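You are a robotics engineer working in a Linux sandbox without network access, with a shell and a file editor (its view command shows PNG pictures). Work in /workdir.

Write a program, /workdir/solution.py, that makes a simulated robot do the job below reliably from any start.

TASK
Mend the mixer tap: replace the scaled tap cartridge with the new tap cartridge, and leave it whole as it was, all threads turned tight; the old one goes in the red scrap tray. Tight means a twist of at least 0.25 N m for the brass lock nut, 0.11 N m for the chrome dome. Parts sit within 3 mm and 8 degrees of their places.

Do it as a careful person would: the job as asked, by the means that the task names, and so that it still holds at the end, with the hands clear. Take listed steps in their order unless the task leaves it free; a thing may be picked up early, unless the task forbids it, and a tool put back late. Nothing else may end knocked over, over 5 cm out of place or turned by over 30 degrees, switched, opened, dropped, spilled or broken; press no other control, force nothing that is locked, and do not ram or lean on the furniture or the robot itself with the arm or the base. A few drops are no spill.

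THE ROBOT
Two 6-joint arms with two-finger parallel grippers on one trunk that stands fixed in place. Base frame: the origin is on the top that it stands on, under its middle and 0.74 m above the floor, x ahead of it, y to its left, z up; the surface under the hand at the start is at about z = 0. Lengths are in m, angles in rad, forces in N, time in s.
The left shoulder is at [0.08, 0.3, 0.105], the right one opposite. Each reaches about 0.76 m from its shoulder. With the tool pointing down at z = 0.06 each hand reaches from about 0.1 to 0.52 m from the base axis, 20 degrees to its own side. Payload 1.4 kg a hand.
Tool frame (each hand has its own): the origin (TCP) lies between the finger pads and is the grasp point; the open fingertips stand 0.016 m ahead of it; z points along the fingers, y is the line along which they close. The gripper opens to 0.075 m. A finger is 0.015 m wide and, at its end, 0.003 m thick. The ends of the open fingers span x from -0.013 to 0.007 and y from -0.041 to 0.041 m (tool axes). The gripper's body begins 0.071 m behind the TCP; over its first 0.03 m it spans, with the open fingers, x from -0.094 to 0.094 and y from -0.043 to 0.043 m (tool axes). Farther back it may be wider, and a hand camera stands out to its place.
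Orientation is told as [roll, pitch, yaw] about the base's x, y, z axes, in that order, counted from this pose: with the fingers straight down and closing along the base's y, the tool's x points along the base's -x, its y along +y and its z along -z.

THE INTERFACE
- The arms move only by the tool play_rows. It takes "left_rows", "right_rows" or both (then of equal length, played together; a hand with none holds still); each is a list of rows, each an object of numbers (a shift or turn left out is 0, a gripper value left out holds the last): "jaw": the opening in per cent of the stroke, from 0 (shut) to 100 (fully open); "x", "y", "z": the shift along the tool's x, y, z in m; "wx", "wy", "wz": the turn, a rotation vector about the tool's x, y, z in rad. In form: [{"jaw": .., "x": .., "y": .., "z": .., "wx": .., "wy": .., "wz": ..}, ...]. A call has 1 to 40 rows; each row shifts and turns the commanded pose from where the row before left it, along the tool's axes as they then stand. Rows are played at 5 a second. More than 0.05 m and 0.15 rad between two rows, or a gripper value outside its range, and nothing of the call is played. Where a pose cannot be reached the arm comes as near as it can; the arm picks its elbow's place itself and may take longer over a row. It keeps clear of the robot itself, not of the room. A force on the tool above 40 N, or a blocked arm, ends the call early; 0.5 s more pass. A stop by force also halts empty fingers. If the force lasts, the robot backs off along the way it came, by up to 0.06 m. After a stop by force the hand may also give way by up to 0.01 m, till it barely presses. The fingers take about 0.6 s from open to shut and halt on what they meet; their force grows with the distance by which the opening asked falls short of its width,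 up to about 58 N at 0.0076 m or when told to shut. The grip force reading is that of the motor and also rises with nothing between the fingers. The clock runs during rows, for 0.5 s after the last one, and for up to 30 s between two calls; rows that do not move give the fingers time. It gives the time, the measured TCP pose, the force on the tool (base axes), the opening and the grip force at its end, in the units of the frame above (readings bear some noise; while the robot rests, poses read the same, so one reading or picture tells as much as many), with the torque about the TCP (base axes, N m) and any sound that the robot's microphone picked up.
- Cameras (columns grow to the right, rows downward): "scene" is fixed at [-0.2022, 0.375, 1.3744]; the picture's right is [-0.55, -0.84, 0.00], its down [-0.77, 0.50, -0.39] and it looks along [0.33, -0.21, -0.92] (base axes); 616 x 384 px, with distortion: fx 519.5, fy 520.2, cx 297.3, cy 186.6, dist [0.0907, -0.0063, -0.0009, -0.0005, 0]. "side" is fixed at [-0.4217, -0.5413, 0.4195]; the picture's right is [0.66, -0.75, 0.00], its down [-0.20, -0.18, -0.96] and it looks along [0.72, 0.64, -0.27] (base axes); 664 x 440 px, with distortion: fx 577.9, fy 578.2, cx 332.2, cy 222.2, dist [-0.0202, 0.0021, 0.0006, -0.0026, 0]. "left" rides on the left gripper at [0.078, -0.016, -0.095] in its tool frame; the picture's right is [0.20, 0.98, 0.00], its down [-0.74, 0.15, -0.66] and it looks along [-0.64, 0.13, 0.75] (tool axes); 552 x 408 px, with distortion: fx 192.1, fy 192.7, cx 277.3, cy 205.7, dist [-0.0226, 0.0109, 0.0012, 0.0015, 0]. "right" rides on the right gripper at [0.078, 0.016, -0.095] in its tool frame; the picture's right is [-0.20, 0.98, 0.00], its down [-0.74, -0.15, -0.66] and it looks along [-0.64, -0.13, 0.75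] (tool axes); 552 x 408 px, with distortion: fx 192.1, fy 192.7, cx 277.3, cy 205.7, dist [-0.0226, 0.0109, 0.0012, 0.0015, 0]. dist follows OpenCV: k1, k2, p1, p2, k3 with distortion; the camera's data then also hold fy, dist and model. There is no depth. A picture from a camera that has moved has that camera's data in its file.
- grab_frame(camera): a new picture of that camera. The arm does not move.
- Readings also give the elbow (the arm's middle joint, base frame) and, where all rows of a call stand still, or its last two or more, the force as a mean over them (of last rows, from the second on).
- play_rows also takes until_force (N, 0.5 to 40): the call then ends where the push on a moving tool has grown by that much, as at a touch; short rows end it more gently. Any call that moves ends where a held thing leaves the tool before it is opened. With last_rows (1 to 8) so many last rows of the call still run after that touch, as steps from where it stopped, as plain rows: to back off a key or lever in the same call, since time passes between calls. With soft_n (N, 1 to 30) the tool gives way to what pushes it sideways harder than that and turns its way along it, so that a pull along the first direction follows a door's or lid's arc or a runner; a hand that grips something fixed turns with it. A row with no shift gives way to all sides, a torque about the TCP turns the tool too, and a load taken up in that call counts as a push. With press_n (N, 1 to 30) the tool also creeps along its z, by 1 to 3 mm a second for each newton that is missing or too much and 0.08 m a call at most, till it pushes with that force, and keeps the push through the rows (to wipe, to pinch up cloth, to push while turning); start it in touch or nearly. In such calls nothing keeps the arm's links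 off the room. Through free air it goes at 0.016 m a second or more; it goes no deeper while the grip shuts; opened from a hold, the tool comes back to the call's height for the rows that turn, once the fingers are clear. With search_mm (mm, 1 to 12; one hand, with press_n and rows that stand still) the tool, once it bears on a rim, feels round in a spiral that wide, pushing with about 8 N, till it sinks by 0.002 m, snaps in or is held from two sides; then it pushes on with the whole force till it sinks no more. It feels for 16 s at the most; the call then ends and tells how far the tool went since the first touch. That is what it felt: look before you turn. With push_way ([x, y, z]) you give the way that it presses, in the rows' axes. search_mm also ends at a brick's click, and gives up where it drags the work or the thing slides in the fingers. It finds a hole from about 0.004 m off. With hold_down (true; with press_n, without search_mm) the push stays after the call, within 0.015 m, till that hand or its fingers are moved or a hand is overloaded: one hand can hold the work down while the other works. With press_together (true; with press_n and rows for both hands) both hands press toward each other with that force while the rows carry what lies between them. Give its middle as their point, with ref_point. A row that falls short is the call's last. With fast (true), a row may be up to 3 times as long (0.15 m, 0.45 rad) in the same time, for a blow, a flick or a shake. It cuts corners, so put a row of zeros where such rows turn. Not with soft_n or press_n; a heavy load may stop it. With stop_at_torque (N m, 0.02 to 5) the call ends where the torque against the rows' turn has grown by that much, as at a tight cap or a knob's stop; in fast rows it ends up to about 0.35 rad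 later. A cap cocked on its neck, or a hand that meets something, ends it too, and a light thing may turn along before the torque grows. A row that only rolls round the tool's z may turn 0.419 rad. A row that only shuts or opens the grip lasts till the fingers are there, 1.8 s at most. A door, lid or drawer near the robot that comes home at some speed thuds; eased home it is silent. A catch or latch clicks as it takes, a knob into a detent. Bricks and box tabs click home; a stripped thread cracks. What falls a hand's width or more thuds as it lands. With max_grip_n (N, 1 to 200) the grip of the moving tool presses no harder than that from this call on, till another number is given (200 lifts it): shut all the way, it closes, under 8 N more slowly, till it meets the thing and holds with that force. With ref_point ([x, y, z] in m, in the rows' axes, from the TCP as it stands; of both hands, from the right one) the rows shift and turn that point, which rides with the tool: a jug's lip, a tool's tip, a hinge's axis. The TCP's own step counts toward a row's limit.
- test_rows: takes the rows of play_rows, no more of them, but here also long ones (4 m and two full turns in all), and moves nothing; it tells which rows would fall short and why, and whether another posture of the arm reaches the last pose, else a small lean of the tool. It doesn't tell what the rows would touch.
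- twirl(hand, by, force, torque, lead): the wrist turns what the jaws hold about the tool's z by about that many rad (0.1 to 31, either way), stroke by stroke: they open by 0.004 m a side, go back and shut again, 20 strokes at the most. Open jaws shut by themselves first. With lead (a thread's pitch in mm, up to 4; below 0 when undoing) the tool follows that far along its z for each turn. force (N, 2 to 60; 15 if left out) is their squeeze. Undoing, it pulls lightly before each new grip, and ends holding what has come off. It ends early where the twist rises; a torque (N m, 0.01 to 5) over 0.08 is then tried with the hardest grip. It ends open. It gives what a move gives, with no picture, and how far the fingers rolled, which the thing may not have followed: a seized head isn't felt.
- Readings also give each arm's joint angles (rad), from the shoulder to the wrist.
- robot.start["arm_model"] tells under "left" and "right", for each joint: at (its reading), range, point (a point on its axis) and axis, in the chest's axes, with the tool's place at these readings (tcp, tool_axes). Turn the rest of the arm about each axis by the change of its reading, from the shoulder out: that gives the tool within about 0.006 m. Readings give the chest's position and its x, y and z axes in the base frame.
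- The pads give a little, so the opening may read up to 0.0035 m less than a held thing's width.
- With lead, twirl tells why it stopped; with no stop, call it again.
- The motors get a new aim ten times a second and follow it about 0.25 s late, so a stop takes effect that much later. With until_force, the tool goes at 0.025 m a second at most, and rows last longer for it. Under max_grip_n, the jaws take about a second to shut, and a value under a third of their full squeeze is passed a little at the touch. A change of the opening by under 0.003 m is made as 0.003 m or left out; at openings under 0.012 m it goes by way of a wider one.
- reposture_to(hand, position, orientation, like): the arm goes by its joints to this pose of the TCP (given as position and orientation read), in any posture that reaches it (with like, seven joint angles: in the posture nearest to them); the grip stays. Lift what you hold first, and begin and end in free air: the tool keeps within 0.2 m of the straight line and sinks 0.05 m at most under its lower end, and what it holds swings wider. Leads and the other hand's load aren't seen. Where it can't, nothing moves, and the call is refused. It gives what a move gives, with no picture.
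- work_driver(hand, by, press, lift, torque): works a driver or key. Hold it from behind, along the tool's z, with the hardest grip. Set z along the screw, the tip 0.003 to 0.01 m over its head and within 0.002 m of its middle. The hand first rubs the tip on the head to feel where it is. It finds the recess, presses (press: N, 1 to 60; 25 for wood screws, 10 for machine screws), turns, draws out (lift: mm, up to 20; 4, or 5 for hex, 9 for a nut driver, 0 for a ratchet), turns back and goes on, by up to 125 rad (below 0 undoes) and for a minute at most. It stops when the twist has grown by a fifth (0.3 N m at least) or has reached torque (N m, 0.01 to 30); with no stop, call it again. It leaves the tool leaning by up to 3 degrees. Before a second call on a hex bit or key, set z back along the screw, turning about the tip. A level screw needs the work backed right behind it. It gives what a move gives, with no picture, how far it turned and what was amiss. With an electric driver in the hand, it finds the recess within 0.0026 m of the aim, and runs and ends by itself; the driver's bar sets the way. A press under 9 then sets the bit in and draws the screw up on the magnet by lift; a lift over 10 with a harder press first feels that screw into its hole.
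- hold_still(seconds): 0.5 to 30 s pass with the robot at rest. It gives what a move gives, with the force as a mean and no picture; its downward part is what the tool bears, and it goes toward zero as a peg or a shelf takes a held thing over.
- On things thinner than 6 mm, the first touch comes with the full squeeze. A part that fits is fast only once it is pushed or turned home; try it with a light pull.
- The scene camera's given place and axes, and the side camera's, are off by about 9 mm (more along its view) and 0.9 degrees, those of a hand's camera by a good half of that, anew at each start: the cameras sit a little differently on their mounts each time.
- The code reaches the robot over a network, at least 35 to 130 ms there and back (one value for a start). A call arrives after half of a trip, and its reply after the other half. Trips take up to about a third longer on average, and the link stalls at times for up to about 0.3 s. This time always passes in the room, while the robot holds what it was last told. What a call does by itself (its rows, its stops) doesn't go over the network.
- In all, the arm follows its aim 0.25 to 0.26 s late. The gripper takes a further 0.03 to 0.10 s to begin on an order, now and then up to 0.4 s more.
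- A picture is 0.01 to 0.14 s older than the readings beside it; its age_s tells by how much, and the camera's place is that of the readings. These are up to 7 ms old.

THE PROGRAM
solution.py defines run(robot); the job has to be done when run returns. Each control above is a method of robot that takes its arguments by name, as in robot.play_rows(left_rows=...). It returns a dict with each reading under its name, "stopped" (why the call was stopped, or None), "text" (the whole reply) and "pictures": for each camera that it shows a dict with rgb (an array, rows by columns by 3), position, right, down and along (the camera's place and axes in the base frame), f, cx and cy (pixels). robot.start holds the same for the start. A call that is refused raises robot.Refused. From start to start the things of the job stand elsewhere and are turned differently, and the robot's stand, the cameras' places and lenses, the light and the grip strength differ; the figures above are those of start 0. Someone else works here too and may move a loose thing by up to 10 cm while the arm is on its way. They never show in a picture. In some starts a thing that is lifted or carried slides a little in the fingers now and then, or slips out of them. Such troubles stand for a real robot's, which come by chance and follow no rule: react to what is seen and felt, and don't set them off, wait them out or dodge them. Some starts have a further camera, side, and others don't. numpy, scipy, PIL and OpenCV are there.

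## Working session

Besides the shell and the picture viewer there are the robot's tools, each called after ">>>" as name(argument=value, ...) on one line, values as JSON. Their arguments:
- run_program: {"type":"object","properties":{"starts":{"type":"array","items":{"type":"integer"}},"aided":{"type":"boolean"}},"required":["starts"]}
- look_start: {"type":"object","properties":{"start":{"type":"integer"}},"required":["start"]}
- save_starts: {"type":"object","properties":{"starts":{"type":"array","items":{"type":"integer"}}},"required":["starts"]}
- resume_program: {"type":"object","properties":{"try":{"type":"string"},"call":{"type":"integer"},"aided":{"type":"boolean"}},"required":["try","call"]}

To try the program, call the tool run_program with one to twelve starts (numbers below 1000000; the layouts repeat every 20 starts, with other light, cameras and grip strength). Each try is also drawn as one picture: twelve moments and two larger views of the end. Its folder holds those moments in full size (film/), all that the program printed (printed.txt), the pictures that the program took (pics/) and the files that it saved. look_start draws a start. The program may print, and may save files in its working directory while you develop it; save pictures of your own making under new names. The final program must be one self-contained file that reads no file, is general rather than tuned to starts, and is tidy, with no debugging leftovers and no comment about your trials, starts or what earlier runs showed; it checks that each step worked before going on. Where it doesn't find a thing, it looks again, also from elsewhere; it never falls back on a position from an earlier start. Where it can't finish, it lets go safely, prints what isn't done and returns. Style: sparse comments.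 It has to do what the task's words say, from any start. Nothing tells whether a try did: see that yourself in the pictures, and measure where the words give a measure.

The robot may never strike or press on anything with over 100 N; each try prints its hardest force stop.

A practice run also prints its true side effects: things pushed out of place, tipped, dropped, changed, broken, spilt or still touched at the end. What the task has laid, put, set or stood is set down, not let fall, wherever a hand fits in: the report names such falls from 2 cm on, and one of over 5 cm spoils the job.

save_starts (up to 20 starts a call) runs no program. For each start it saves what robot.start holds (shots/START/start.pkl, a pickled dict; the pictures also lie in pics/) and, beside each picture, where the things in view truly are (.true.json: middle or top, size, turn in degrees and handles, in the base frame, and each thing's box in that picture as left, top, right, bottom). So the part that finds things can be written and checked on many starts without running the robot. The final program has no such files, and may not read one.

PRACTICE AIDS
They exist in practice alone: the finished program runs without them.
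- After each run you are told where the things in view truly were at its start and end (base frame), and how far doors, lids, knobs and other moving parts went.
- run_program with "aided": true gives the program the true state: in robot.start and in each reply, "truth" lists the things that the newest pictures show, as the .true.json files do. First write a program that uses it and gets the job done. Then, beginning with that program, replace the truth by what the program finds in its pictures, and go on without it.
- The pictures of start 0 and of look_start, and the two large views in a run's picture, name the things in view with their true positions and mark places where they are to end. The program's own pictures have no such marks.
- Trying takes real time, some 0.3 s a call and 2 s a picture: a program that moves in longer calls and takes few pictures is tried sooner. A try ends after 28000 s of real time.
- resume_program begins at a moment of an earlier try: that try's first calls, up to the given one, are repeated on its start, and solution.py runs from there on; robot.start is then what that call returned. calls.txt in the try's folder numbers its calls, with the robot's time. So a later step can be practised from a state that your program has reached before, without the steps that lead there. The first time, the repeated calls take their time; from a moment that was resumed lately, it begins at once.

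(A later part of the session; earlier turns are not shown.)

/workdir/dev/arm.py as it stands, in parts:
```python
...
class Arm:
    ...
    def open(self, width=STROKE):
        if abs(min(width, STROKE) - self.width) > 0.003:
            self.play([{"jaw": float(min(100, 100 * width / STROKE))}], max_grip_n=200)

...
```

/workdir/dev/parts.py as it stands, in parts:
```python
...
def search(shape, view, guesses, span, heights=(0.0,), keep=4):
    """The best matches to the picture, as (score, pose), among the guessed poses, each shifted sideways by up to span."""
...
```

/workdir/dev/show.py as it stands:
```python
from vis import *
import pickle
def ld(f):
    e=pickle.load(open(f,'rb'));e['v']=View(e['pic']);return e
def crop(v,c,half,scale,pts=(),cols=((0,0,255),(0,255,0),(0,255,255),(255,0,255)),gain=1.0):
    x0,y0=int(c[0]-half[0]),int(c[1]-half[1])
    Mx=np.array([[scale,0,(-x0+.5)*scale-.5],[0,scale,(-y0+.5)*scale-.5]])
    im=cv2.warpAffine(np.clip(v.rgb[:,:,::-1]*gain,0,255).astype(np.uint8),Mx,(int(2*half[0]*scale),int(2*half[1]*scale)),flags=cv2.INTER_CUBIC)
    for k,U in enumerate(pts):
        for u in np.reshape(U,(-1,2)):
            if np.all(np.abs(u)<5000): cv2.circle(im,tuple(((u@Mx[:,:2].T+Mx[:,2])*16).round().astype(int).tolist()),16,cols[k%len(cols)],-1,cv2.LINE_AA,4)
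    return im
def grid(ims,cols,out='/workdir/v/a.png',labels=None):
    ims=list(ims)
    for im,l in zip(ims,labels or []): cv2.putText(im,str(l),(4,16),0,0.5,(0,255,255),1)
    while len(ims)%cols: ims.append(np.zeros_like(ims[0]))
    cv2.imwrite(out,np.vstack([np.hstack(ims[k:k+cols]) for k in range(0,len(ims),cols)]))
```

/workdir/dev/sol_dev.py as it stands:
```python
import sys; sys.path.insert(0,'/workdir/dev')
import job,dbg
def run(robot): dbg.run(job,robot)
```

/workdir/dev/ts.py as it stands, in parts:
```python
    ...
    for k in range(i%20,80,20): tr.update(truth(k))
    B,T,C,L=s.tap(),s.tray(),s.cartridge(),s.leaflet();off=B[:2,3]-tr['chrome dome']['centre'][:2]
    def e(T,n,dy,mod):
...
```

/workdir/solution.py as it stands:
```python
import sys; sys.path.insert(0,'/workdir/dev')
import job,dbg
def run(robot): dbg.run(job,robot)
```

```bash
            self.move(above, step=0.006, touching=True)
        self.lift_off()
        raise Setback(f"the {part.name} doesn't go on")

    def seated(self, part):
        """Whether the hand's camera shows the part down in its seat."""
        view, rises = self.look(), np.arange(-0.002, 0.03, 0.001)
        score = agreement(part.shape, view, grain(view, 0.5), level(0, 0, z=part.seat), rises[:, None] * Z)
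        self.score = score.max(), rises[score.argmax()]  #DEV
        part.pose = level(0, 0, z=part.seat + max(0, rises[score.argmax()] - 0.002))
        return score.max() > 0.3 and rises[score.argmax()] < 0.0045

    def leave(self, part):
        """Lets go of a part that has been fitted, and checks it by sight."""
        self.withdraw(self.let_go(level(0, 0, z=part.seat)))
        part.fast = self.seated(part) or any(self.seated(part) for _ in self.walk_round(Z * 0.1, self.at_tap(), 2))
        if not part.fast:
            self.lose(part, part.middle())
            raise Setback(f"the {part.name} isn't in its seat")

    def press_in(self, part):
        self.arm.snapped = False
        if part.fast:
            self.come_down(part, sum(self.fitting_grasps(part), []), 58)
            goal = self.arm.aim
        else:
            self.fetch(part, self.fitting_grasps(part))
            goal = self.offer([yaw_of(inv(part.hold))])
        for push in (0.018, 0.026, 0.034, 0.042):
            before = self.foot()
            self.move(self.lowered(goal, before - push), step=0.006, touching=True)
            force = self.arm.force[2]
            self.move(self.lowered(goal, self.foot()), step=0.01, touching=True)
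            if self.arm.snapped or force > 29 or part is self.new and before - 0.0007 < self.foot() < part.seat + 0.004:
                break
        self.leave(part)

    def screw_on(self, part, force, twist_wanted):
        """Turns the part on with a grip that slips before the thread would suffer, then tightens it in small steps."""
        if part.fast:
            low, high = self.sweep(part)
            self.come_down(part, part.fitting[0][0].turned(*np.degrees(np.linspace(high, low, 6)[:-1])), force)
        else:
            self.fetch(part, part.fitting)
            low, high = self.sweep(part)
            self.offer(np.linspace(high, low, 6)[:-1])
            self.arm.grip(force)
            part.turned = 0.0
        yaw, running, rise = high + wrap(yaw_of(self.arm.aim) - high + 2) - 2, [], 0.0
        while rise < twist_wanted:
            z = max(part.rest - part.turned * LEAD, part.seat)
            if part.turned > 50:
                raise Stuck(f"the {part.name} doesn't get tight")
            if yaw < low + 0.02:
                if not part.fast and part.turned > 5 and self.comes_off():
                    self.lift_off()
                    raise Setback(f"the {part.name} hasn't caught its thread")
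                self.regrip(yaw, high, z, 58 if rise > 0.25 else force)
                yaw, creep = high, 3 * (rise > 0.1)
            creep = 3 if rise > 0.1 else max(0, creep - 1) if running else 0
            step = min(0.04 if creep else 0.26 if part.turned > part.thread - 0.5 else 0.52, yaw - low)
            self.wind(yaw, yaw - step, z - 0.003)
            yaw, part.turned, before = yaw - step, part.turned + step, rise
            rise = self.arm.moment[2] - np.median(running or [0.06])
            if rise < 0.1:
                running.append(self.arm.moment[2])
            if before <= 0.25 < rise < twist_wanted:
                self.arm.grip(58)
        self.wind(yaw, yaw + 0.04, part.seat)
        self.leave(part)
        if part.turned < 0.6 * part.thread:
            self.unscrew(part)
            raise Setback(f"the {part.name} binds before its thread ends")

    def clear(self):
        self.arm.open()
        if not self.travel(self.home):
            self.face(Z * 0.11, self.at_tap())

    def recover(self):
        """Frees the hand and finds what has gone astray."""
        if self.held:
            self.park()
        for part in self.parts:
            if part.lost_near is not None:
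                self.hunt(part)

    def attempt(self, step, *arguments):
        for _ in range(8):
            try:
                if step != Job.find_tap:
                    self.recover()
                return step(self, *arguments)
            except Setback as setback:
                trouble = setback
                self.note(setback)  #DEV
        raise Stuck(trouble)

    def give_up(self):
        """Leaves what the hand holds where it can't fall, and draws the hand away."""
        for _ in range(2):
            with suppress(Stuck, Setback, self.robot.Refused):
                if self.held and self.held.fast:
                    self.withdraw(self.let_go())
                elif self.held:
                    with suppress(Stuck):
                        self.park()
                    if self.held:
                        self.set_down(self.arm.tool(), 0)
                return self.clear()


STEPS = [("find the tap", Job.find_tap),
         ("pull the lever off", lambda job: job.take_off(job.lever)),
         ("unscrew the dome", lambda job: job.take_off(job.dome)),
         ("unscrew the lock nut", lambda job: job.take_off(job.nut)),
         ("put the scaled cartridge in the tray", lambda job: job.take_off(job.old)),
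         ("put the new cartridge in", lambda job: job.press_in(job.new)),
         ("tighten the lock nut", lambda job: job.screw_on(job.nut, 32, 0.48)),
         ("tighten the dome", lambda job: job.screw_on(job.dome, 22, 0.25)),
         ("press the lever on", lambda job: job.press_in(job.lever)),
         ("move the hand clear", Job.clear)]


def run(robot):
    job, done = None, 0
    try:
        job = Job(robot)
        for _, step in STEPS:
            job.done = done  #DEV
            job.attempt(step)
            done += 1
    except (Stuck, robot.Refused) as trouble:
        print(f"Stopped because {trouble}. Not done: {'; '.join(name for name, _ in STEPS[done:])}.")
        if job:
            job.give_up()
E
python - <<'E'
import sys;sys.path.insert(0,'/workdir/dev')
from ed import *
sub('job',"from hands import *\n","from hands import *\nfrom contextlib import suppress\n")
sub('job',"(part.shape is not NUT is not DOME)","bool(part.shape.bars)")
sub('job',"yaw, running, rise = high + wrap(yaw_of(self.arm.aim) - high + 2) - 2, [], 0.0","yaw, running, rise, creep = high + wrap(yaw_of(self.arm.aim) - high + 2) - 2, [0.06], 0.0, 0")
sub('job',"                yaw, creep = high, 3 * (rise > 0.1)\n            creep = 3 if rise > 0.1 else max(0, creep - 1) if running else 0\n","                yaw = high\n            creep = 3 if rise > 0.1 else max(0, creep - 1)\n")
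sub('job',"np.median(running or [0.06])","np.median(running)")
sub('job',"def attempt(self, step, *arguments):","def attempt(self, step):");sub('job',"step(self, *arguments)","step(self)")
sub('bench','''for name in {"scene", "side"} & set(self.robot.start["pictures"]) and [n for n in ("scene", "side") if n in self.robot.start["pictures"]]:''','''for name in sorted({"scene", "side"} & set(self.robot.start["pictures"])):''')
sub('hands',"self.plan.clearance(raised(T, 0.01), **how_close(how, self.load())) > 0.011","self.plan.clearance(raised(T, 0.01), load=self.load(), **how) > 0.011")
sub('hands',"how = dict(high=0.04, close=[self.table], width=part.grasp.opening)","how = dict(close=[self.table], width=part.grasp.opening)")
sub('hands',"self.plan.column(part.reach(g, T), **how)","self.plan.column(part.reach(g, T), 0, 0.04, **how)")
sub('hands',"lambda pair: pair[0], load=self.load(), **how)","lambda pair: pair[0], high=0.04, load=self.load(), **how)")
sub('arm','''    def __init__(self, robot, start, side, tap):
        self.robot, self.side, self.snapped = robot, side, False
        self.chain = Chain(start["arm_model"][side], np.array(start["chest position"]))
        self.take(start)
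''','''    def __init__(self, robot, reply, side, chain, tap):
        self.robot, self.side, self.chain, self.snapped = robot, side, chain, False
        self.take(reply)
''')
sub('arm','''        view = View(start["pictures"][side])
        self.mount = fit_mount(view, inv(self.read) @ view.pose, self.width)''','''        view = View(robot.start["pictures"][side])
        self.mount = fit_mount(view, inv(read_pose(robot.start, side)) @ view.pose, self.width)''')
sub('parts',"to the picture's edges. Gives x and the share of edges that agree.","to the picture's edges.")
sub('parts',"    return x, np.sum(np.abs(residual(x)) < 1.2) / len(uv)","    return x")
sub('build',"'room','job']","'room','bench','hands','job']");sub('build',"'itertools','time')","'itertools','time','typing','contextlib')")
cut('dbg',"    for n in ('find_tap'","def guarded",'''    Job.note=lambda s,e:log(S['calls'],'!!SETBACK',e)
    for n in ('attempt','pull_out','park','unscrew','scrap','press_in','screw_on','fetch','offer','give_up'): wrap(n,enter=True)
    wrap('hunt',lambda s,a,r:(desc(a[0].pose),true_pose(a[0].name)),True)
    wrap('study',lambda s,a,r:(r,*((round(float(s.score[0]),2),desc(s.score[1])) if isinstance(s.score,tuple) and np.ndim(s.score[1]) else ()),true_pose(a[0].name)))
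    wrap('sight',lambda s,a,r:(r,round(float(s.score),2),desc(a[0].pose),true_pose(a[0].name)))
    wrap('check_hold',lambda s,a,r:(s.held.name,r,round(float(s.score),2),'hold',desc(s.held.hold),'at',desc(s.arm.tool()@s.held.hold),true_pose(s.held.name)))
    wrap('find_rib',lambda s,a,r:(r,np.array(getattr(s,'shares',[]),float),desc(a[0].pose),true_pose(a[0].name)))
    wrap('sink',lambda s,a,r:(s.held.name,r))
    wrap('seated',lambda s,a,r:(r,np.array(s.score,float),true_pose(a[0].name)))
    wrap('sight_tray',lambda s,a,r:(desc(r),true_pose('tray')))
    wrap('sweep',lambda s,a,r:(np.degrees(r).round(),))
    wrap('approach',lambda s,a,r:(r[0].width,np.degrees(r[0][4:]).round(),r[1]))
    wrap('pick',lambda s,a,r:(r,))
    tr=Job.travel
    def trv(s,*a,**k):
        t0=time.process_time();r=tr(s,*a,**k)
        if not r or time.process_time()-t0>3: log(S['calls'],'!travel',r,desc(a[0]),round(time.process_time()-t0,1))
        return r
    Job.travel=trv
''')
sub('dbg',"'<genexpr>','<listcomp>')","'<genexpr>','<listcomp>','trv','<lambda>')")
sub('dbg','''f"p{(T[:3,3]*1000).round(1).tolist()} tilt{np.degrees(T[:2,2]).round(1).tolist()} yaw''','''f"p{(T[:3,3]*1000).round(1).tolist()} tilt{np.degrees(np.arcsin(np.clip(T[:2,2],-1,1))).round(1).tolist()}{'^' if T[2,2]>.5 else '>' if T[2,2]>-.5 else ''} yaw''')
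sub('dbg',"def ending(",'''def rest(j,stop=99):
    import job
    for i in range(j.done,min(stop,len(job.STEPS))): j.done=i;j.attempt(job.STEPS[i][1])
def ending(''')
E
sed -i 's/${3:-j.mend()}/${3:-dbg.rest(j)}/' dev/res; python dev/build.py /tmp/s.py; python -m pyflakes /tmp/s.py 2>&1 | head; python -c "import sys;sys.path.insert(0,'/tmp');import s"
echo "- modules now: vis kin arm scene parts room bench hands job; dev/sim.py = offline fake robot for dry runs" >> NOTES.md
```

```text
1765 lines
python3.13: No module named pyflakes
```

```bash
cd /workdir; sed -i "s/s.tray(),s.cartridge()/find_tray(v,s.hidden,lambda P:s.top[cell_of(P)]),s.cartridge()/" dev/ts.py; python dev/ts.py > /tmp/ts.txt; python - <<'E'
import re,numpy as np
L=open('/tmp/ts.txt').read().split('\n')[:-1]
for k in ('tray','cart','leaf'):
    v=[re.search(k+r' (\[.*?\]|\S+)',l)[1] for l in L];a=np.array([eval(x) for x in v if x[0]=='['])
    print(k,len(a),[ (i,x) for i,x in enumerate(v) if x=='None'],np.abs(a).max(0),a.std(0).round(1))
E
cp dev/sol_dev.py solution.py
```

```text
tray 80 [] [12 11 12] [4.2 4.2 5.5]
cart 80 [] [15 11  0] [3.7 3.8 0. ]
leaf 20 [] [7 8 2] [3.  3.2 1. ]
```

>>> run_program(starts=[11,16], aided=true)

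```text
start 11: the program crashed; ended at 16 s after 10 calls; force stops 0; side effects: none; picture: runs/032_start11/film.png
truly, at the start (base frame, m): new tap cartridge middle [0.084, -0.019, 0.032], turned 75.0 degrees; chrome dome middle [0.187, -0.195, 0.085], turned 91.0 degrees; tap lever middle [0.215, -0.194, 0.117], turned 91.0 degrees; red scrap tray top [0.258, 0.0, 0.004], turned -88.0 degrees; red scrap tray middle [0.258, 0.0, 0.014], turned 92.0 degrees
truly, at the end (base frame, m): new tap cartridge middle [0.084, -0.019, 0.032], turned 75.0 degrees; chrome dome middle [0.187, -0.195, 0.085], turned 91.0 degrees; tap lever middle [0.215, -0.194, 0.117], turned 91.0 degrees; red scrap tray top [0.258, 0.0, 0.004], turned -88.0 degrees; red scrap tray middle [0.258, 0.0, 0.014], turned 92.0 degrees; leaflet middle [-0.132, -0.44, 0.133], turned 98.0 degrees
Traceback (most recent call last):
  File "solution.py", line 3, in run
    def run(robot): dbg.run(job,robot)
                    ~~~~~~~^^^^^^^^^^^
  File "/workdir/dev/dbg.py", line 89, in run
    hook(m);note(robot.start);guarded(m.run,Spy(robot));ending(robot)
                              ~~~~~~~^^^^^^^^^^^^^^^^^^
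  File "/workdir/dev/dbg.py", line 85, in guarded
    try: f(*a)
         ~^^^^
  File "/workdir/dev/job.py", line 281, in run
    job.attempt(step)
    ~~~~~~~~~~~^^^^^^
  File "/workdir/dev/dbg.py", line 61, in w
    r=f(s,*a,**k)
  File "/workdir/dev/job.py", line 243, in attempt
    return step(self)
  File "/workdir/dev/job.py", line 264, in <lambda>
    ("pull the lever off", lambda job: job.take_off(job.lever)),
                                       ~~~~~~~~~~~~^^^^^^^^^^^
  File "/workdir/dev/job.py", line 126, in take_off
    (self.unscrew if part in (self.dome, self.nut) else self.pull_out)(part)
    ~~~~~~~~~~~~~~~~~~~~~~~~~~~~~~~~~~~~~~~~~~~~~~~~~~~~~~~~~~~~~~~~~~^^^^^^
  File "/workdir/dev/dbg.py", line 61, in w
    r=f(s,*a,**k)
  File "/workdir/dev/job.py", line 87, in pull_out
    self.come_down(part, sum(self.fitting_grasps(part), []), 45)
    ~~~~~~~~~~~~~~^^^^^^^^^^^^^^^^^^^^^^^^^^^^^^^^^^^^^^^^^^^^^^
  File "/workdir/dev/job.py", line 52, in come_down
    if self.travel(part.reach(grasp), self.top() + 0.028 - part.reach(grasp)[2, 3]):
       ~~~~~~~~~~~^^^^^^^^^^^^^^^^^^^^^^^^^^^^^^^^^^^^^^^^^^^^^^^^^^^^^^^^^^^^^^^^^
  File "/workdir/dev/dbg.py", line 80, in trv
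    t0=time.process_time();r=tr(s,*a,**k)
                             ~~^^^^^^^^^^
  File "/workdir/dev/bench.py", line 169, in travel
    way = self.plan.route(above, height, [goal] * (hover > 0), width=self.arm.width, load=self.load())
                                         ~~~~~~~^~~~~~~~~~~~~
TypeError: can't multiply sequence by non-int of type 'numpy.bool'

start 16: the program crashed; ended at 22 s after 10 calls; force stops 0; side effects: none; picture: runs/032_start16/film.png
truly, at the start (base frame, m): new tap cartridge middle [0.074, 0.144, 0.032], turned -130.0 degrees; chrome dome middle [0.033, -0.111, 0.085], turned 59.0 degrees; tap lever middle [0.058, -0.126, 0.117], turned 59.0 degrees; red scrap tray top [0.243, 0.03, 0.004], turned -91.0 degrees; red scrap tray middle [0.243, 0.03, 0.014], turned 89.0 degrees
truly, at the end (base frame, m): new tap cartridge middle [0.074, 0.144, 0.032], turned -130.0 degrees; chrome dome middle [0.033, -0.111, 0.085], turned 59.0 degrees; tap lever middle [0.058, -0.126, 0.117], turned 59.0 degrees; red scrap tray top [0.243, 0.03, 0.004], turned -91.0 degrees; red scrap tray middle [0.243, 0.03, 0.014], turned 89.0 degrees; leaflet middle [-0.319, -0.095, 0.133], turned 55.0 degrees
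Traceback (most recent call last):
  File "solution.py", line 3, in run
    def run(robot): dbg.run(job,robot)
                    ~~~~~~~^^^^^^^^^^^
  File "/workdir/dev/dbg.py", line 89, in run
    hook(m);note(robot.start);guarded(m.run,Spy(robot));ending(robot)
                              ~~~~~~~^^^^^^^^^^^^^^^^^^
  File "/workdir/dev/dbg.py", line 85, in guarded
    try: f(*a)
         ~^^^^
  File "/workdir/dev/job.py", line 281, in run
    job.attempt(step)
    ~~~~~~~~~~~^^^^^^
  File "/workdir/dev/dbg.py", line 61, in w
    r=f(s,*a,**k)
  File "/workdir/dev/job.py", line 243, in attempt
    return step(self)
  File "/workdir/dev/job.py", line 264, in <lambda>
    ("pull the lever off", lambda job: job.take_off(job.lever)),
                                       ~~~~~~~~~~~~^^^^^^^^^^^
  File "/workdir/dev/job.py", line 126, in take_off
    (self.unscrew if part in (self.dome, self.nut) else self.pull_out)(part)
    ~~~~~~~~~~~~~~~~~~~~~~~~~~~~~~~~~~~~~~~~~~~~~~~~~~~~~~~~~~~~~~~~~~^^^^^^
  File "/workdir/dev/dbg.py", line 61, in w
    r=f(s,*a,**k)
  File "/workdir/dev/job.py", line 87, in pull_out
    self.come_down(part, sum(self.fitting_grasps(part), []), 45)
    ~~~~~~~~~~~~~~^^^^^^^^^^^^^^^^^^^^^^^^^^^^^^^^^^^^^^^^^^^^^^
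  File "/workdir/dev/job.py", line 52, in come_down
    if self.travel(part.reach(grasp), self.top() + 0.028 - part.reach(grasp)[2, 3]):
       ~~~~~~~~~~~^^^^^^^^^^^^^^^^^^^^^^^^^^^^^^^^^^^^^^^^^^^^^^^^^^^^^^^^^^^^^^^^^
  File "/workdir/dev/dbg.py", line 80, in trv
    t0=time.process_time();r=tr(s,*a,**k)
                             ~~^^^^^^^^^^
  File "/workdir/dev/bench.py", line 169, in travel
    way = self.plan.route(above, height, [goal] * (hover > 0), width=self.arm.width, load=self.load())
                                         ~~~~~~~^~~~~~~~~~~~~
TypeError: can't multiply sequence by non-int of type 'numpy.bool'
```

```bash
cd /workdir && ls && ls dev && wc -l dev/*.py
```

```text
dev
pics
runs
shots
solution.py
start0
v
__pycache__
arm.py
bench.py
board.py
build.py
cal.pkl
cal.py
cam.py
dbg.py
ed.py
fing.pkl
fing.py
fp.py
hands.py
idx.py
job.py
kin.py
lg
m.py
mv.py
off.py
old
parts.py
probe.pkl
prof.py
res
room.py
s2.py
sc.py
scene.py
show.py
sol_dev.py
survey.py
t.py
tp.py
tq.py
tr.py
ts.py
vis.py
z.py
   192 dev/arm.py
   345 dev/bench.py
    44 dev/board.py
    15 dev/build.py
    47 dev/cal.py
    36 dev/cam.py
    98 dev/dbg.py
     4 dev/ed.py
    63 dev/fing.py
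    35 dev/fp.py
   185 dev/hands.py
     6 dev/idx.py
   286 dev/job.py
    46 dev/kin.py
    13 dev/m.py
    35 dev/mv.py
    10 dev/off.py
   164 dev/parts.py
    39 dev/prof.py
   154 dev/room.py
    15 dev/s2.py
    35 dev/sc.py
   138 dev/scene.py
    17 dev/show.py
     3 dev/sol_dev.py
    18 dev/survey.py
     5 dev/t.py
    24 dev/tp.py
    13 dev/tq.py
    15 dev/tr.py
    28 dev/ts.py
   264 dev/vis.py
     5 dev/z.py
  2397 total
```

```bash
cd /workdir && cat dev/bench.py
```

```text
from room import *
from typing import NamedTuple


class Stuck(Exception):
    """The job can't go on."""


class Setback(Exception):
    """The step has to be taken again."""


class Grasp(NamedTuple):
    """The pads' middle meets the part at height, and lies ahead of the TCP. Flat faces line up with the pads."""
    height: float
    ahead: float
    width: float
    flat: bool = False
    yaw: float = 0.0
    lean: float = 0.0

    def at(self, T, floor=0.0):
        p, s = put(T, Z * self.height), np.sin(self.lean)
        p[2] = max(p[2], floor + 0.0015 + (0.016 - self.ahead) * np.cos(self.lean) + 0.006 * abs(s) - 0.003 * s)
        return upright(p, heading(T) + self.yaw) @ pose(turn(Y * self.lean)) @ pose(p=(0.001 if self.flat else 0.003, 0, -self.ahead))

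    def turned(self, *degrees):
        return [self._replace(yaw=yaw) for yaw in np.radians(degrees)]

    @property
    def opening(self):
        return self.width + 0.026


def tilt_of(T):
    return np.arccos(np.clip(T[2, 2], -1, 1))


class Part(Thing):
    """seat: its foot's height in the tap; entry and rest: the heights where it first meets the tap and where it comes
    to lie. fitting: groups of grasps that serve at the tap; standing and lying: those that take it from the table."""

    def __init__(self, name, shape, seat, entry, rest, fitting, standing, lying, warmth=(-9, 9)):
        super().__init__(name, shape.solids, level(0, 0, z=seat))
        self.shape, self.seat, self.entry, self.rest, self.warmth = shape, seat, entry, rest, warmth
        self.fitting, self.standing, self.lying = fitting, standing, lying
        self.fast, self.lost_near, self.grasp, self.hold = True, None, None, None
        self.thread = self.turned = 0.0

    def reach(self, grasp, T=None):
        T = self.pose if T is None else T
        return grasp.at(T, put(T, self.shape.skin)[:, 2].min())

    def grasps(self, T):
        """Every way to take it as it lies at T, with the angle between its axis and the hand's; the smallest first."""
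        options = [grasp._replace(lean=lean) for grasp in (self.standing if abs(T[2, 2]) > 0.88 else self.lying) for lean in grid(0.88, 0.11)]
        angles = [np.arccos(np.clip(-grasp.at(T)[:3, 2] @ T[:3, 2], -1, 1)) + 0.2 * abs(grasp.lean) * grasp.flat for grasp in options]
        return sorted(zip(angles, options))

    def middle(self):
        return put(self.pose, self.shape.middle)


def tap_parts():
    def round_part(name, shape, heights, grasp, *warmth):
        every = grasp.turned(*range(0, 360, 15))
        return Part(name, shape, *heights, [every], every, grasp.turned(90, 270), *warmth)

    def cartridge(name, warmth):
        stem, body = Grasp(0.057, 0.0085, 0.008, True), Grasp(0.023, 0.006, 0.0365)
        return Part(name, CARTRIDGE, 0.056, 0.080, 0.066, [stem.turned(0, 90, 180, 270)],
                    body.turned(*range(0, 360, 15)), body.turned(90, 270), warmth)
    hub, faces = Grasp(0.012, 0.005, 0.042), Grasp(0.0135, 0.012, 0.027, True)
    lever = Part("lever", LEVER, 0.103, 0.120, 0.1045, [hub.turned(0, -9, 9, -18, 18), hub.turned(180, 165, 195, 150, 210)],
                 hub.turned(-18, 0, 18, 150, 165, 195, 210), faces.turned(0, 180))
    return [lever, round_part("dome", DOME, (0.068, 0.096, 0.071), Grasp(0.018, 0.006, 0.054)),
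            round_part("lock nut", NUT, (0.072, 0.082, 0.076), Grasp(0.012, 0.006, 0.048), (0.1, 9)),
            cartridge("scaled cartridge", (-0.2, 9)), cartridge("new cartridge", (-9, -0.2))]


def tray_solids():
    walls = [block((s * 0.056, s * 0.06), (-0.05, 0.05), (0, 0.028)) for s in (-1, 1)]
    return walls + [block((-0.06, 0.06), (s * 0.046, s * 0.05), (0, 0.028)) for s in (-1, 1)]


class Bench:
    """What is known of the things on the table, in the tap's frame, and how the hand's camera finds them."""

    def __init__(self, robot):
        self.robot, self.held, reply = robot, None, robot.start
        chains = {side: Chain(reply["arm_model"][side], np.array(reply["chest position"])) for side in ("left", "right")}
        reply, solids, tap = self.first_look(chains)
        side, idle = sorted(chains, key=lambda side: np.linalg.norm(chains[side].foot - tap[:3, 3]))
        self.arm = Arm(robot, reply, side, chains[side], tap)
        self.home, self.to_scene = self.arm.tool(), tap
        self.lever, self.dome, self.nut, self.old, self.new = self.parts = tap_parts()
        self.table = Thing("table", [block((-1, 1), (-1, 1), (-0.1, 0))], np.eye(4))
        self.board = Thing("board", [block((-0.07, 0.07), (-0.08, 0.08), (0, 0.008)), block((-0.055, 0.055), (-0.055, 0.055), (0, 0.012))], np.eye(4))
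        self.tap = Thing("tap", [drum(0.027, 0.01, 0.068), drum(0.021, 0.068, 0.08), block((0, 0.105), (-0.015, 0.015), (0.025, 0.05))], np.eye(4))
        self.tray, self.leaflet = Thing("tray", tray_solids()), Thing("leaflet", [LEAFLET])
        tray = find_tray(self.survey.view, self.survey.hidden, lambda P: self.survey.top[cell_of(P)])
        for thing, place in ((self.tray, tray), (self.new, self.survey.cartridge()), (self.leaflet, self.survey.leaflet())):
            thing.pose = None if place is None else inv(tap) @ place
        self.new.fast, self.new.lost_near = False, np.zeros(3) if self.new.pose is None else None
        self.plan = Planner(self.arm, solids[idle], self.parts + [self.table, self.board, self.tap, self.tray, self.leaflet])

    def first_look(self, chains):
        """Finds the tap in a fixed camera's picture, if need be with the hands raised and drawn aside."""
        reply = self.robot.start
        for _ in range(3):
            solids = {side: arm_solids(chains[side], read_pose(reply, side)) for side in chains}
            for name in sorted({"scene", "side"} & set(self.robot.start["pictures"])):
                shown = reply if reply is self.robot.start else self.robot.grab_frame(camera=name)
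                self.survey = Survey(View(shown["pictures"][name]), solids["left"] + solids["right"])
                if (tap := self.survey.tap()) is not None:
                    return reply, solids, tap
            reply = self.robot.play_rows(left_rows=[{"y": 0.02, "z": -0.005}] * 2, right_rows=[{"y": -0.02, "z": -0.005}] * 2)
        raise Stuck("the tap isn't in sight")

    def on_table(self, P):
        return self.survey.top[cell_of(put(self.to_scene, P))]

    def floor_at(self, p):
        for z in (0.012, 0.008):
            if self.board.gap(np.array([[p[0], p[1], z - 0.001]])) < 0:
                return z
        return 0.004 * (self.tray.pose is not None and np.all(np.abs(put(inv(self.tray.pose), p)[:2]) < (0.06, 0.05)))

    def at_tap(self):
        return [self.tap] + [part for part in self.parts if part.pose is not None and np.hypot(*part.middle()[:2]) < 0.025]

    def top(self, things=None):
        return max(P[:, 2].max() for thing in things or self.at_tap() for P in thing.placed())

    def solids(self, *but):
        robot = [P for thing in self.plan.robot + [self.plan.foot] for P in thing.solids]
        things = [P for thing in self.parts + [self.tap, self.tray, self.leaflet] if thing not in but for P in thing.placed()]
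        return things + [put(self.arm.base(), P) for P in robot]

    def load(self):
        return put(self.held.hold, self.held.shape.skin) if self.held else np.zeros((0, 3))

    def lose(self, part, near):
        """Till it is found, a part that went missing over the tap is taken to be perched on top of it."""
        part.pose, part.lost_near = None, near
        if np.hypot(*near[:2]) < 0.06 and near[2] > 0.06:
            part.pose = level(0, 0, z=self.top())

    def check_grip(self):
        if self.held and self.arm.width < 0.003:
            part, self.held = self.held, None
            self.lose(part, self.arm.tool()[:3, 3])
            raise Setback(f"the {part.name} slipped out of the fingers")

    def move(self, *goals, **how):
        done = self.arm.move(*map(self.arm.eased, goals), **how)
        self.check_grip()
        return done

    def settle(self, goal, within):
        self.arm.settle(self.arm.eased(goal), within)
        self.check_grip()

    def travel(self, goal, hover=0.0, height=0.0):
        """Moves by a free way to the goal, or to hover above it; False where there is none."""
        above = self.arm.eased(raised(goal, hover))
        height = max(height, 0.07 + np.linalg.norm(self.load()[:, 1:], axis=1).max(initial=0.016))
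        for _ in range(3):
            way = self.plan.route(above, height, [goal] * (hover > 0), width=self.arm.width, load=self.load())
            if way is None:
                break
            if self.move(*way, step=0.025):
                return True
        return False

    def look(self, span=0.0):
        load = [put(self.held.hold, P) for P in self.held.solids] if self.held else []
        return self.arm.look(self.solids(), load, span)

    def face(self, p, but=(), suits=lambda direction: True):
        """Moves the camera to where it sees the point well, from a direction that suits; gives that, or None."""
        arm, tries = self.arm, 0
        height = max(0.105 + 0.04 * bool(self.held), p[2] + 0.08)
        for back, aside in ((0.1, 0), (0.1, 0.5), (0.06, 0), (0.15, 0), (0.1, 1), (0.16, 0.7), (0.22, 0.8)):
            poses = [(direction, arm.eased(upright(p * [1, 1, 0] - turn(Z * direction)[:, 0] * back + Z * height, direction + s)
                                           @ pose(p=-arm.mount[:3, 3] * [1, 1, 0]), 0.5))
                     for direction in filter(suits, ALL_ROUND) for s in {-aside, aside}]
            poses = [pair for pair in poses if self.plan.in_sight(pair[1], p, [*but, self.board, self.table])]
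            for direction, T in self.plan.roomy(poses, lambda pair: pair[1], least=0.01)[:2]:
                if self.travel(T, height=height):
                    return direction
                if (tries := tries + 1) == 4:
                    return None

    def walk_round(self, p, but, count):
        """Faces the point from up to count different sides, one after the other."""
        sides = []
        for gap in (1.1, 0.5):
            while len(sides) < count:
                side = self.face(p, but, lambda direction: all(abs(wrap(direction - side)) > gap for side in sides))
                if side is None:
                    break
                sides.append(side)
                yield side

    def find_tap(self):
        """Learns from several sides where the tap truly is, and what the arm's readings are off by."""
        seen = 0
        for _ in self.walk_round(Z * 0.1, self.at_tap(), 7):
            seen += bool(self.look(0.012 if seen else 0.04).board)
            if seen == 3:
                return
        if seen < 2:
            raise Stuck("the tap can't be made out from close by")

    def lookouts(self, near, *but):
        """Pictures that together show the table, from near a place outward, each with the places that it shows."""
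        cells = put(inv(self.to_scene), FLOOR[::10, ::10][self.survey.top[::10, ::10]])
        cells = np.array([p + Z * (self.floor_at(p) + 0.018) for p in cells if np.linalg.norm(p - self.arm.foot()) < 0.68])
        cells = cells[np.all([Solid(P).gap(cells) > 0.008 for P in self.solids(self.tray, *but)], 0)]
        left = np.ones(len(cells), bool)
        for _ in range(40):
            if not left.any():
                return
            target = min(cells[left], key=lambda p: np.linalg.norm((p - near)[:2]))
            faced = self.face(target, but) is not None
            left &= np.linalg.norm(cells - target, axis=1) > (0.01 if faced else 0.07)
            if faced:
                view = self.look()
                view.hidden = np.maximum(view.hidden, shade(view, self.solids(self.tray, *but), view.pose, 3))
                uv = view.pixels(cells)
                shown = view.inside(uv, 12) & (np.linalg.norm((cells - view.pose[:3, 3])[:, :2], axis=1) < 0.27)
                covered = view.sample(uv, cv2.blur(view.hidden, (25, 25)))
                left &= ~shown | (covered > 0.1)
                yield view, cells[shown & (covered < 0.9)]

    def sight(self, part, view, span, turn_spread=0.15):
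        """Looks for the part within span of where it was, lying as it did; True if it is there."""
        shape = part.shape
        turns = grid(0.52, 0.26) if shape is CARTRIDGE and turn_spread > 0.1 and tilt_of(part.pose) < 0.5 else [0]
        score, T = search(shape, view, [shape.nudged(part.pose, 0, Z * yaw) for yaw in turns], span, (-0.003, 0, 0.003), 2)[0]
        self.score = score  #DEV
        if score < 0.33 or not self.tinted_like(part, view, T):
            return False
        was = np.r_[0, 0, part.pose[2, 3] - T[2, 3], wrap(heading(part.pose) - heading(T)) * (turn_spread < 0.1)]
        x = fit_part(shape, view, lambda x: shape.nudged(T, x[:3], Z * x[3]), np.zeros(4), was, (0.005, 0.005, 0.0012, turn_spread))
        part.pose = shape.nudged(T, x[:3], Z * x[3])
        return True

    def tinted_like(self, part, view, T):
        eye = put(inv(T), view.pose[:3, 3])
        wall = unit(eye * [1, 1, 0]) * 0.85 * part.shape.radius + part.shape.middle * np.linspace(0.3, 1.9, 9)[:, None]
        return part.warmth[0] < np.median(hues(view.sample(view.pixels(put(T, wall))))[:, 0]) < part.warmth[1]

    def study(self, part, guesses, span, least):
        """Looks from several sides whether the part lies in one of the guessed ways, give or take span."""
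        shape, views, found = part.shape, [], []
        p = np.mean([put(T, shape.middle) for T in guesses], 0)
        for _ in self.walk_round(np.minimum(p, [9, 9, 0.1]), [part] + self.at_tap() * int(p[2] > 0.06), 3):
            views.append(self.look())
            found += [T for _, T in search(shape, views[-1], guesses, span, keep=12)]
            score, T = consensus(shape, views, found)
            self.score = score, T  #DEV
            if score < least - 0.04 * (3 - len(views)):
                return False
        if not views or np.mean([self.tinted_like(part, view, T) for view in views]) < 0.3:
            return False
        part.pose, part.lost_near = T, None
        return True

    def hunt(self, part):
        """Looks for a lost part: on the tap if it fell there, then all over the table."""
        shape, wrong = part.shape, []
        tilts = [np.zeros(3), *ring(0.17, 0, 6)]
        perches = [shape.nudged(level(0, 0, yaw, z), 0, w) for z in np.arange(part.seat, part.pose[2, 3] + 0.003, 0.004)
                   for yaw in shape.headings for w in tilts] if part.pose is not None else []

        def rests(p):
            return [shape.laid(R, np.r_[p[:2], self.floor_at(p)]) for R in shape.rests]
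        self.arm.open()
        if perches and self.study(part, perches, 0.008, 0.5):
            return
        for view, cells in self.lookouts(part.lost_near, part):
            busy = cv2.blur(np.linalg.norm(grain(view, 1.5), axis=2), (41, 41))
            suspects = ranked(search(shape, view, rests(p), 0.022, keep=2)[0] for p in cells[view.sample(view.pixels(cells), busy) > 0.05])
            self.suspects = suspects  #DEV
            for score, T in suspects[:4]:
                p = put(T, shape.middle)
                if score > 0.4 and self.tinted_like(part, view, T) and all(np.linalg.norm(p - q) > 0.02 or score > s + 0.1 for s, q in wrong):
                    if self.study(part, rests(p), 0.022, 0.42):
                        return
                    wrong.append((score, p))
        if not (perches and self.study(part, perches, 0.008, 0.38)):
            raise Stuck(f"the {part.name} is nowhere to be seen")

    def locate(self, part):
        if part.lost_near is None:
            self.arm.open()
            if self.face(np.minimum(part.middle(), [9, 9, 0.1]), [part] + self.at_tap() * (part in self.at_tap())) is not None:
                if self.sight(part, self.look(), 0.008 if part in self.at_tap() else 0.025):
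                    return
            self.lose(part, part.middle())
        self.hunt(part)

    def find_rib(self, part):
        """Turns the standing cartridge's pose so that its x points to the rib, which shows only from the side."""
        for quarter in (0, 1, 2, 3):
            along = heading(part.pose) + quarter * np.pi / 2
            if self.face(part.middle(), [part], lambda direction: abs(np.sin(direction - along)) < 0.14 * (1 + quarter // 2)) is None:
                continue
            view = self.look()
            if not self.sight(part, view, 0.012):
                return False
            sides = [T for T in (part.pose @ level(0, 0, yaw) for yaw in ALL_ROUND[::6]) if abs(np.sin(heading(T) - along)) > 0.7]
            warmth, shares = hues(view.smooth)[..., 0], []
            for T in sides:
                body, rib, beyond = (np.median(view.sample(view.pixels(put(T, block([r], [0], np.linspace(0.006, 0.026, 8)))), warmth))
                                     for r in (0.014, 0.0192, 0.025))
                shares.append((beyond - rib) / max(beyond - body, 0.1))
            self.shares = shares  #DEV
            if max(shares) > 0.5 and max(shares) - min(shares) > 0.3:
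                part.pose = sides[np.argmax(shares)]
                return True
        return False

    def sight_tray(self, view):
        load = [put(self.arm.tool() @ self.held.hold, P) for P in self.held.solids]
        return find_tray(view, np.maximum(view.hidden, shade(view, self.solids(self.tray) + load, view.pose)), self.on_table)

    def check_hold(self):
        """Measures how the part lies between the pads now; True if that is still square enough to fit it."""
        view, part, tool = self.look(), self.held, self.arm.tool()

        def hold(x):
            return pose(turn(Y * x[2]), (x[0], 0, x[1] + part.grasp.ahead)) @ pose(p=-Z * part.grasp.ahead) @ part.hold @ level(0, 0, x[3])
        shifts, tries = block(grid(0.008, 0.001), [0], grid(0.012, 0.001)), []
        for pitch in grid(0.56, 0.07):
            score = agreement(part.shape, view, grain(view, 0.5), tool @ hold([0, 0, pitch, 0]), shifts @ tool[:3, :3].T)
            score -= 4 * np.linalg.norm(shifts, axis=1) + 0.2 * abs(pitch)
            tries.append((score.max(), np.r_[shifts[score.argmax(), ::2], pitch, 0]))
        score, x = ranked(tries)[0]
        self.score = score  #DEV
        if score > 0.2:
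            part.hold = hold(fit_part(part.shape, view, lambda x: tool @ hold(x), x, x, (0.002, 0.001, 0.02, 0.05 if part is self.lever else 1e-4)))
        return score > 0.2 and part.hold[2, 2] < -np.cos(0.11) and abs(self.arm.width - part.grasp.width) < 0.004
```

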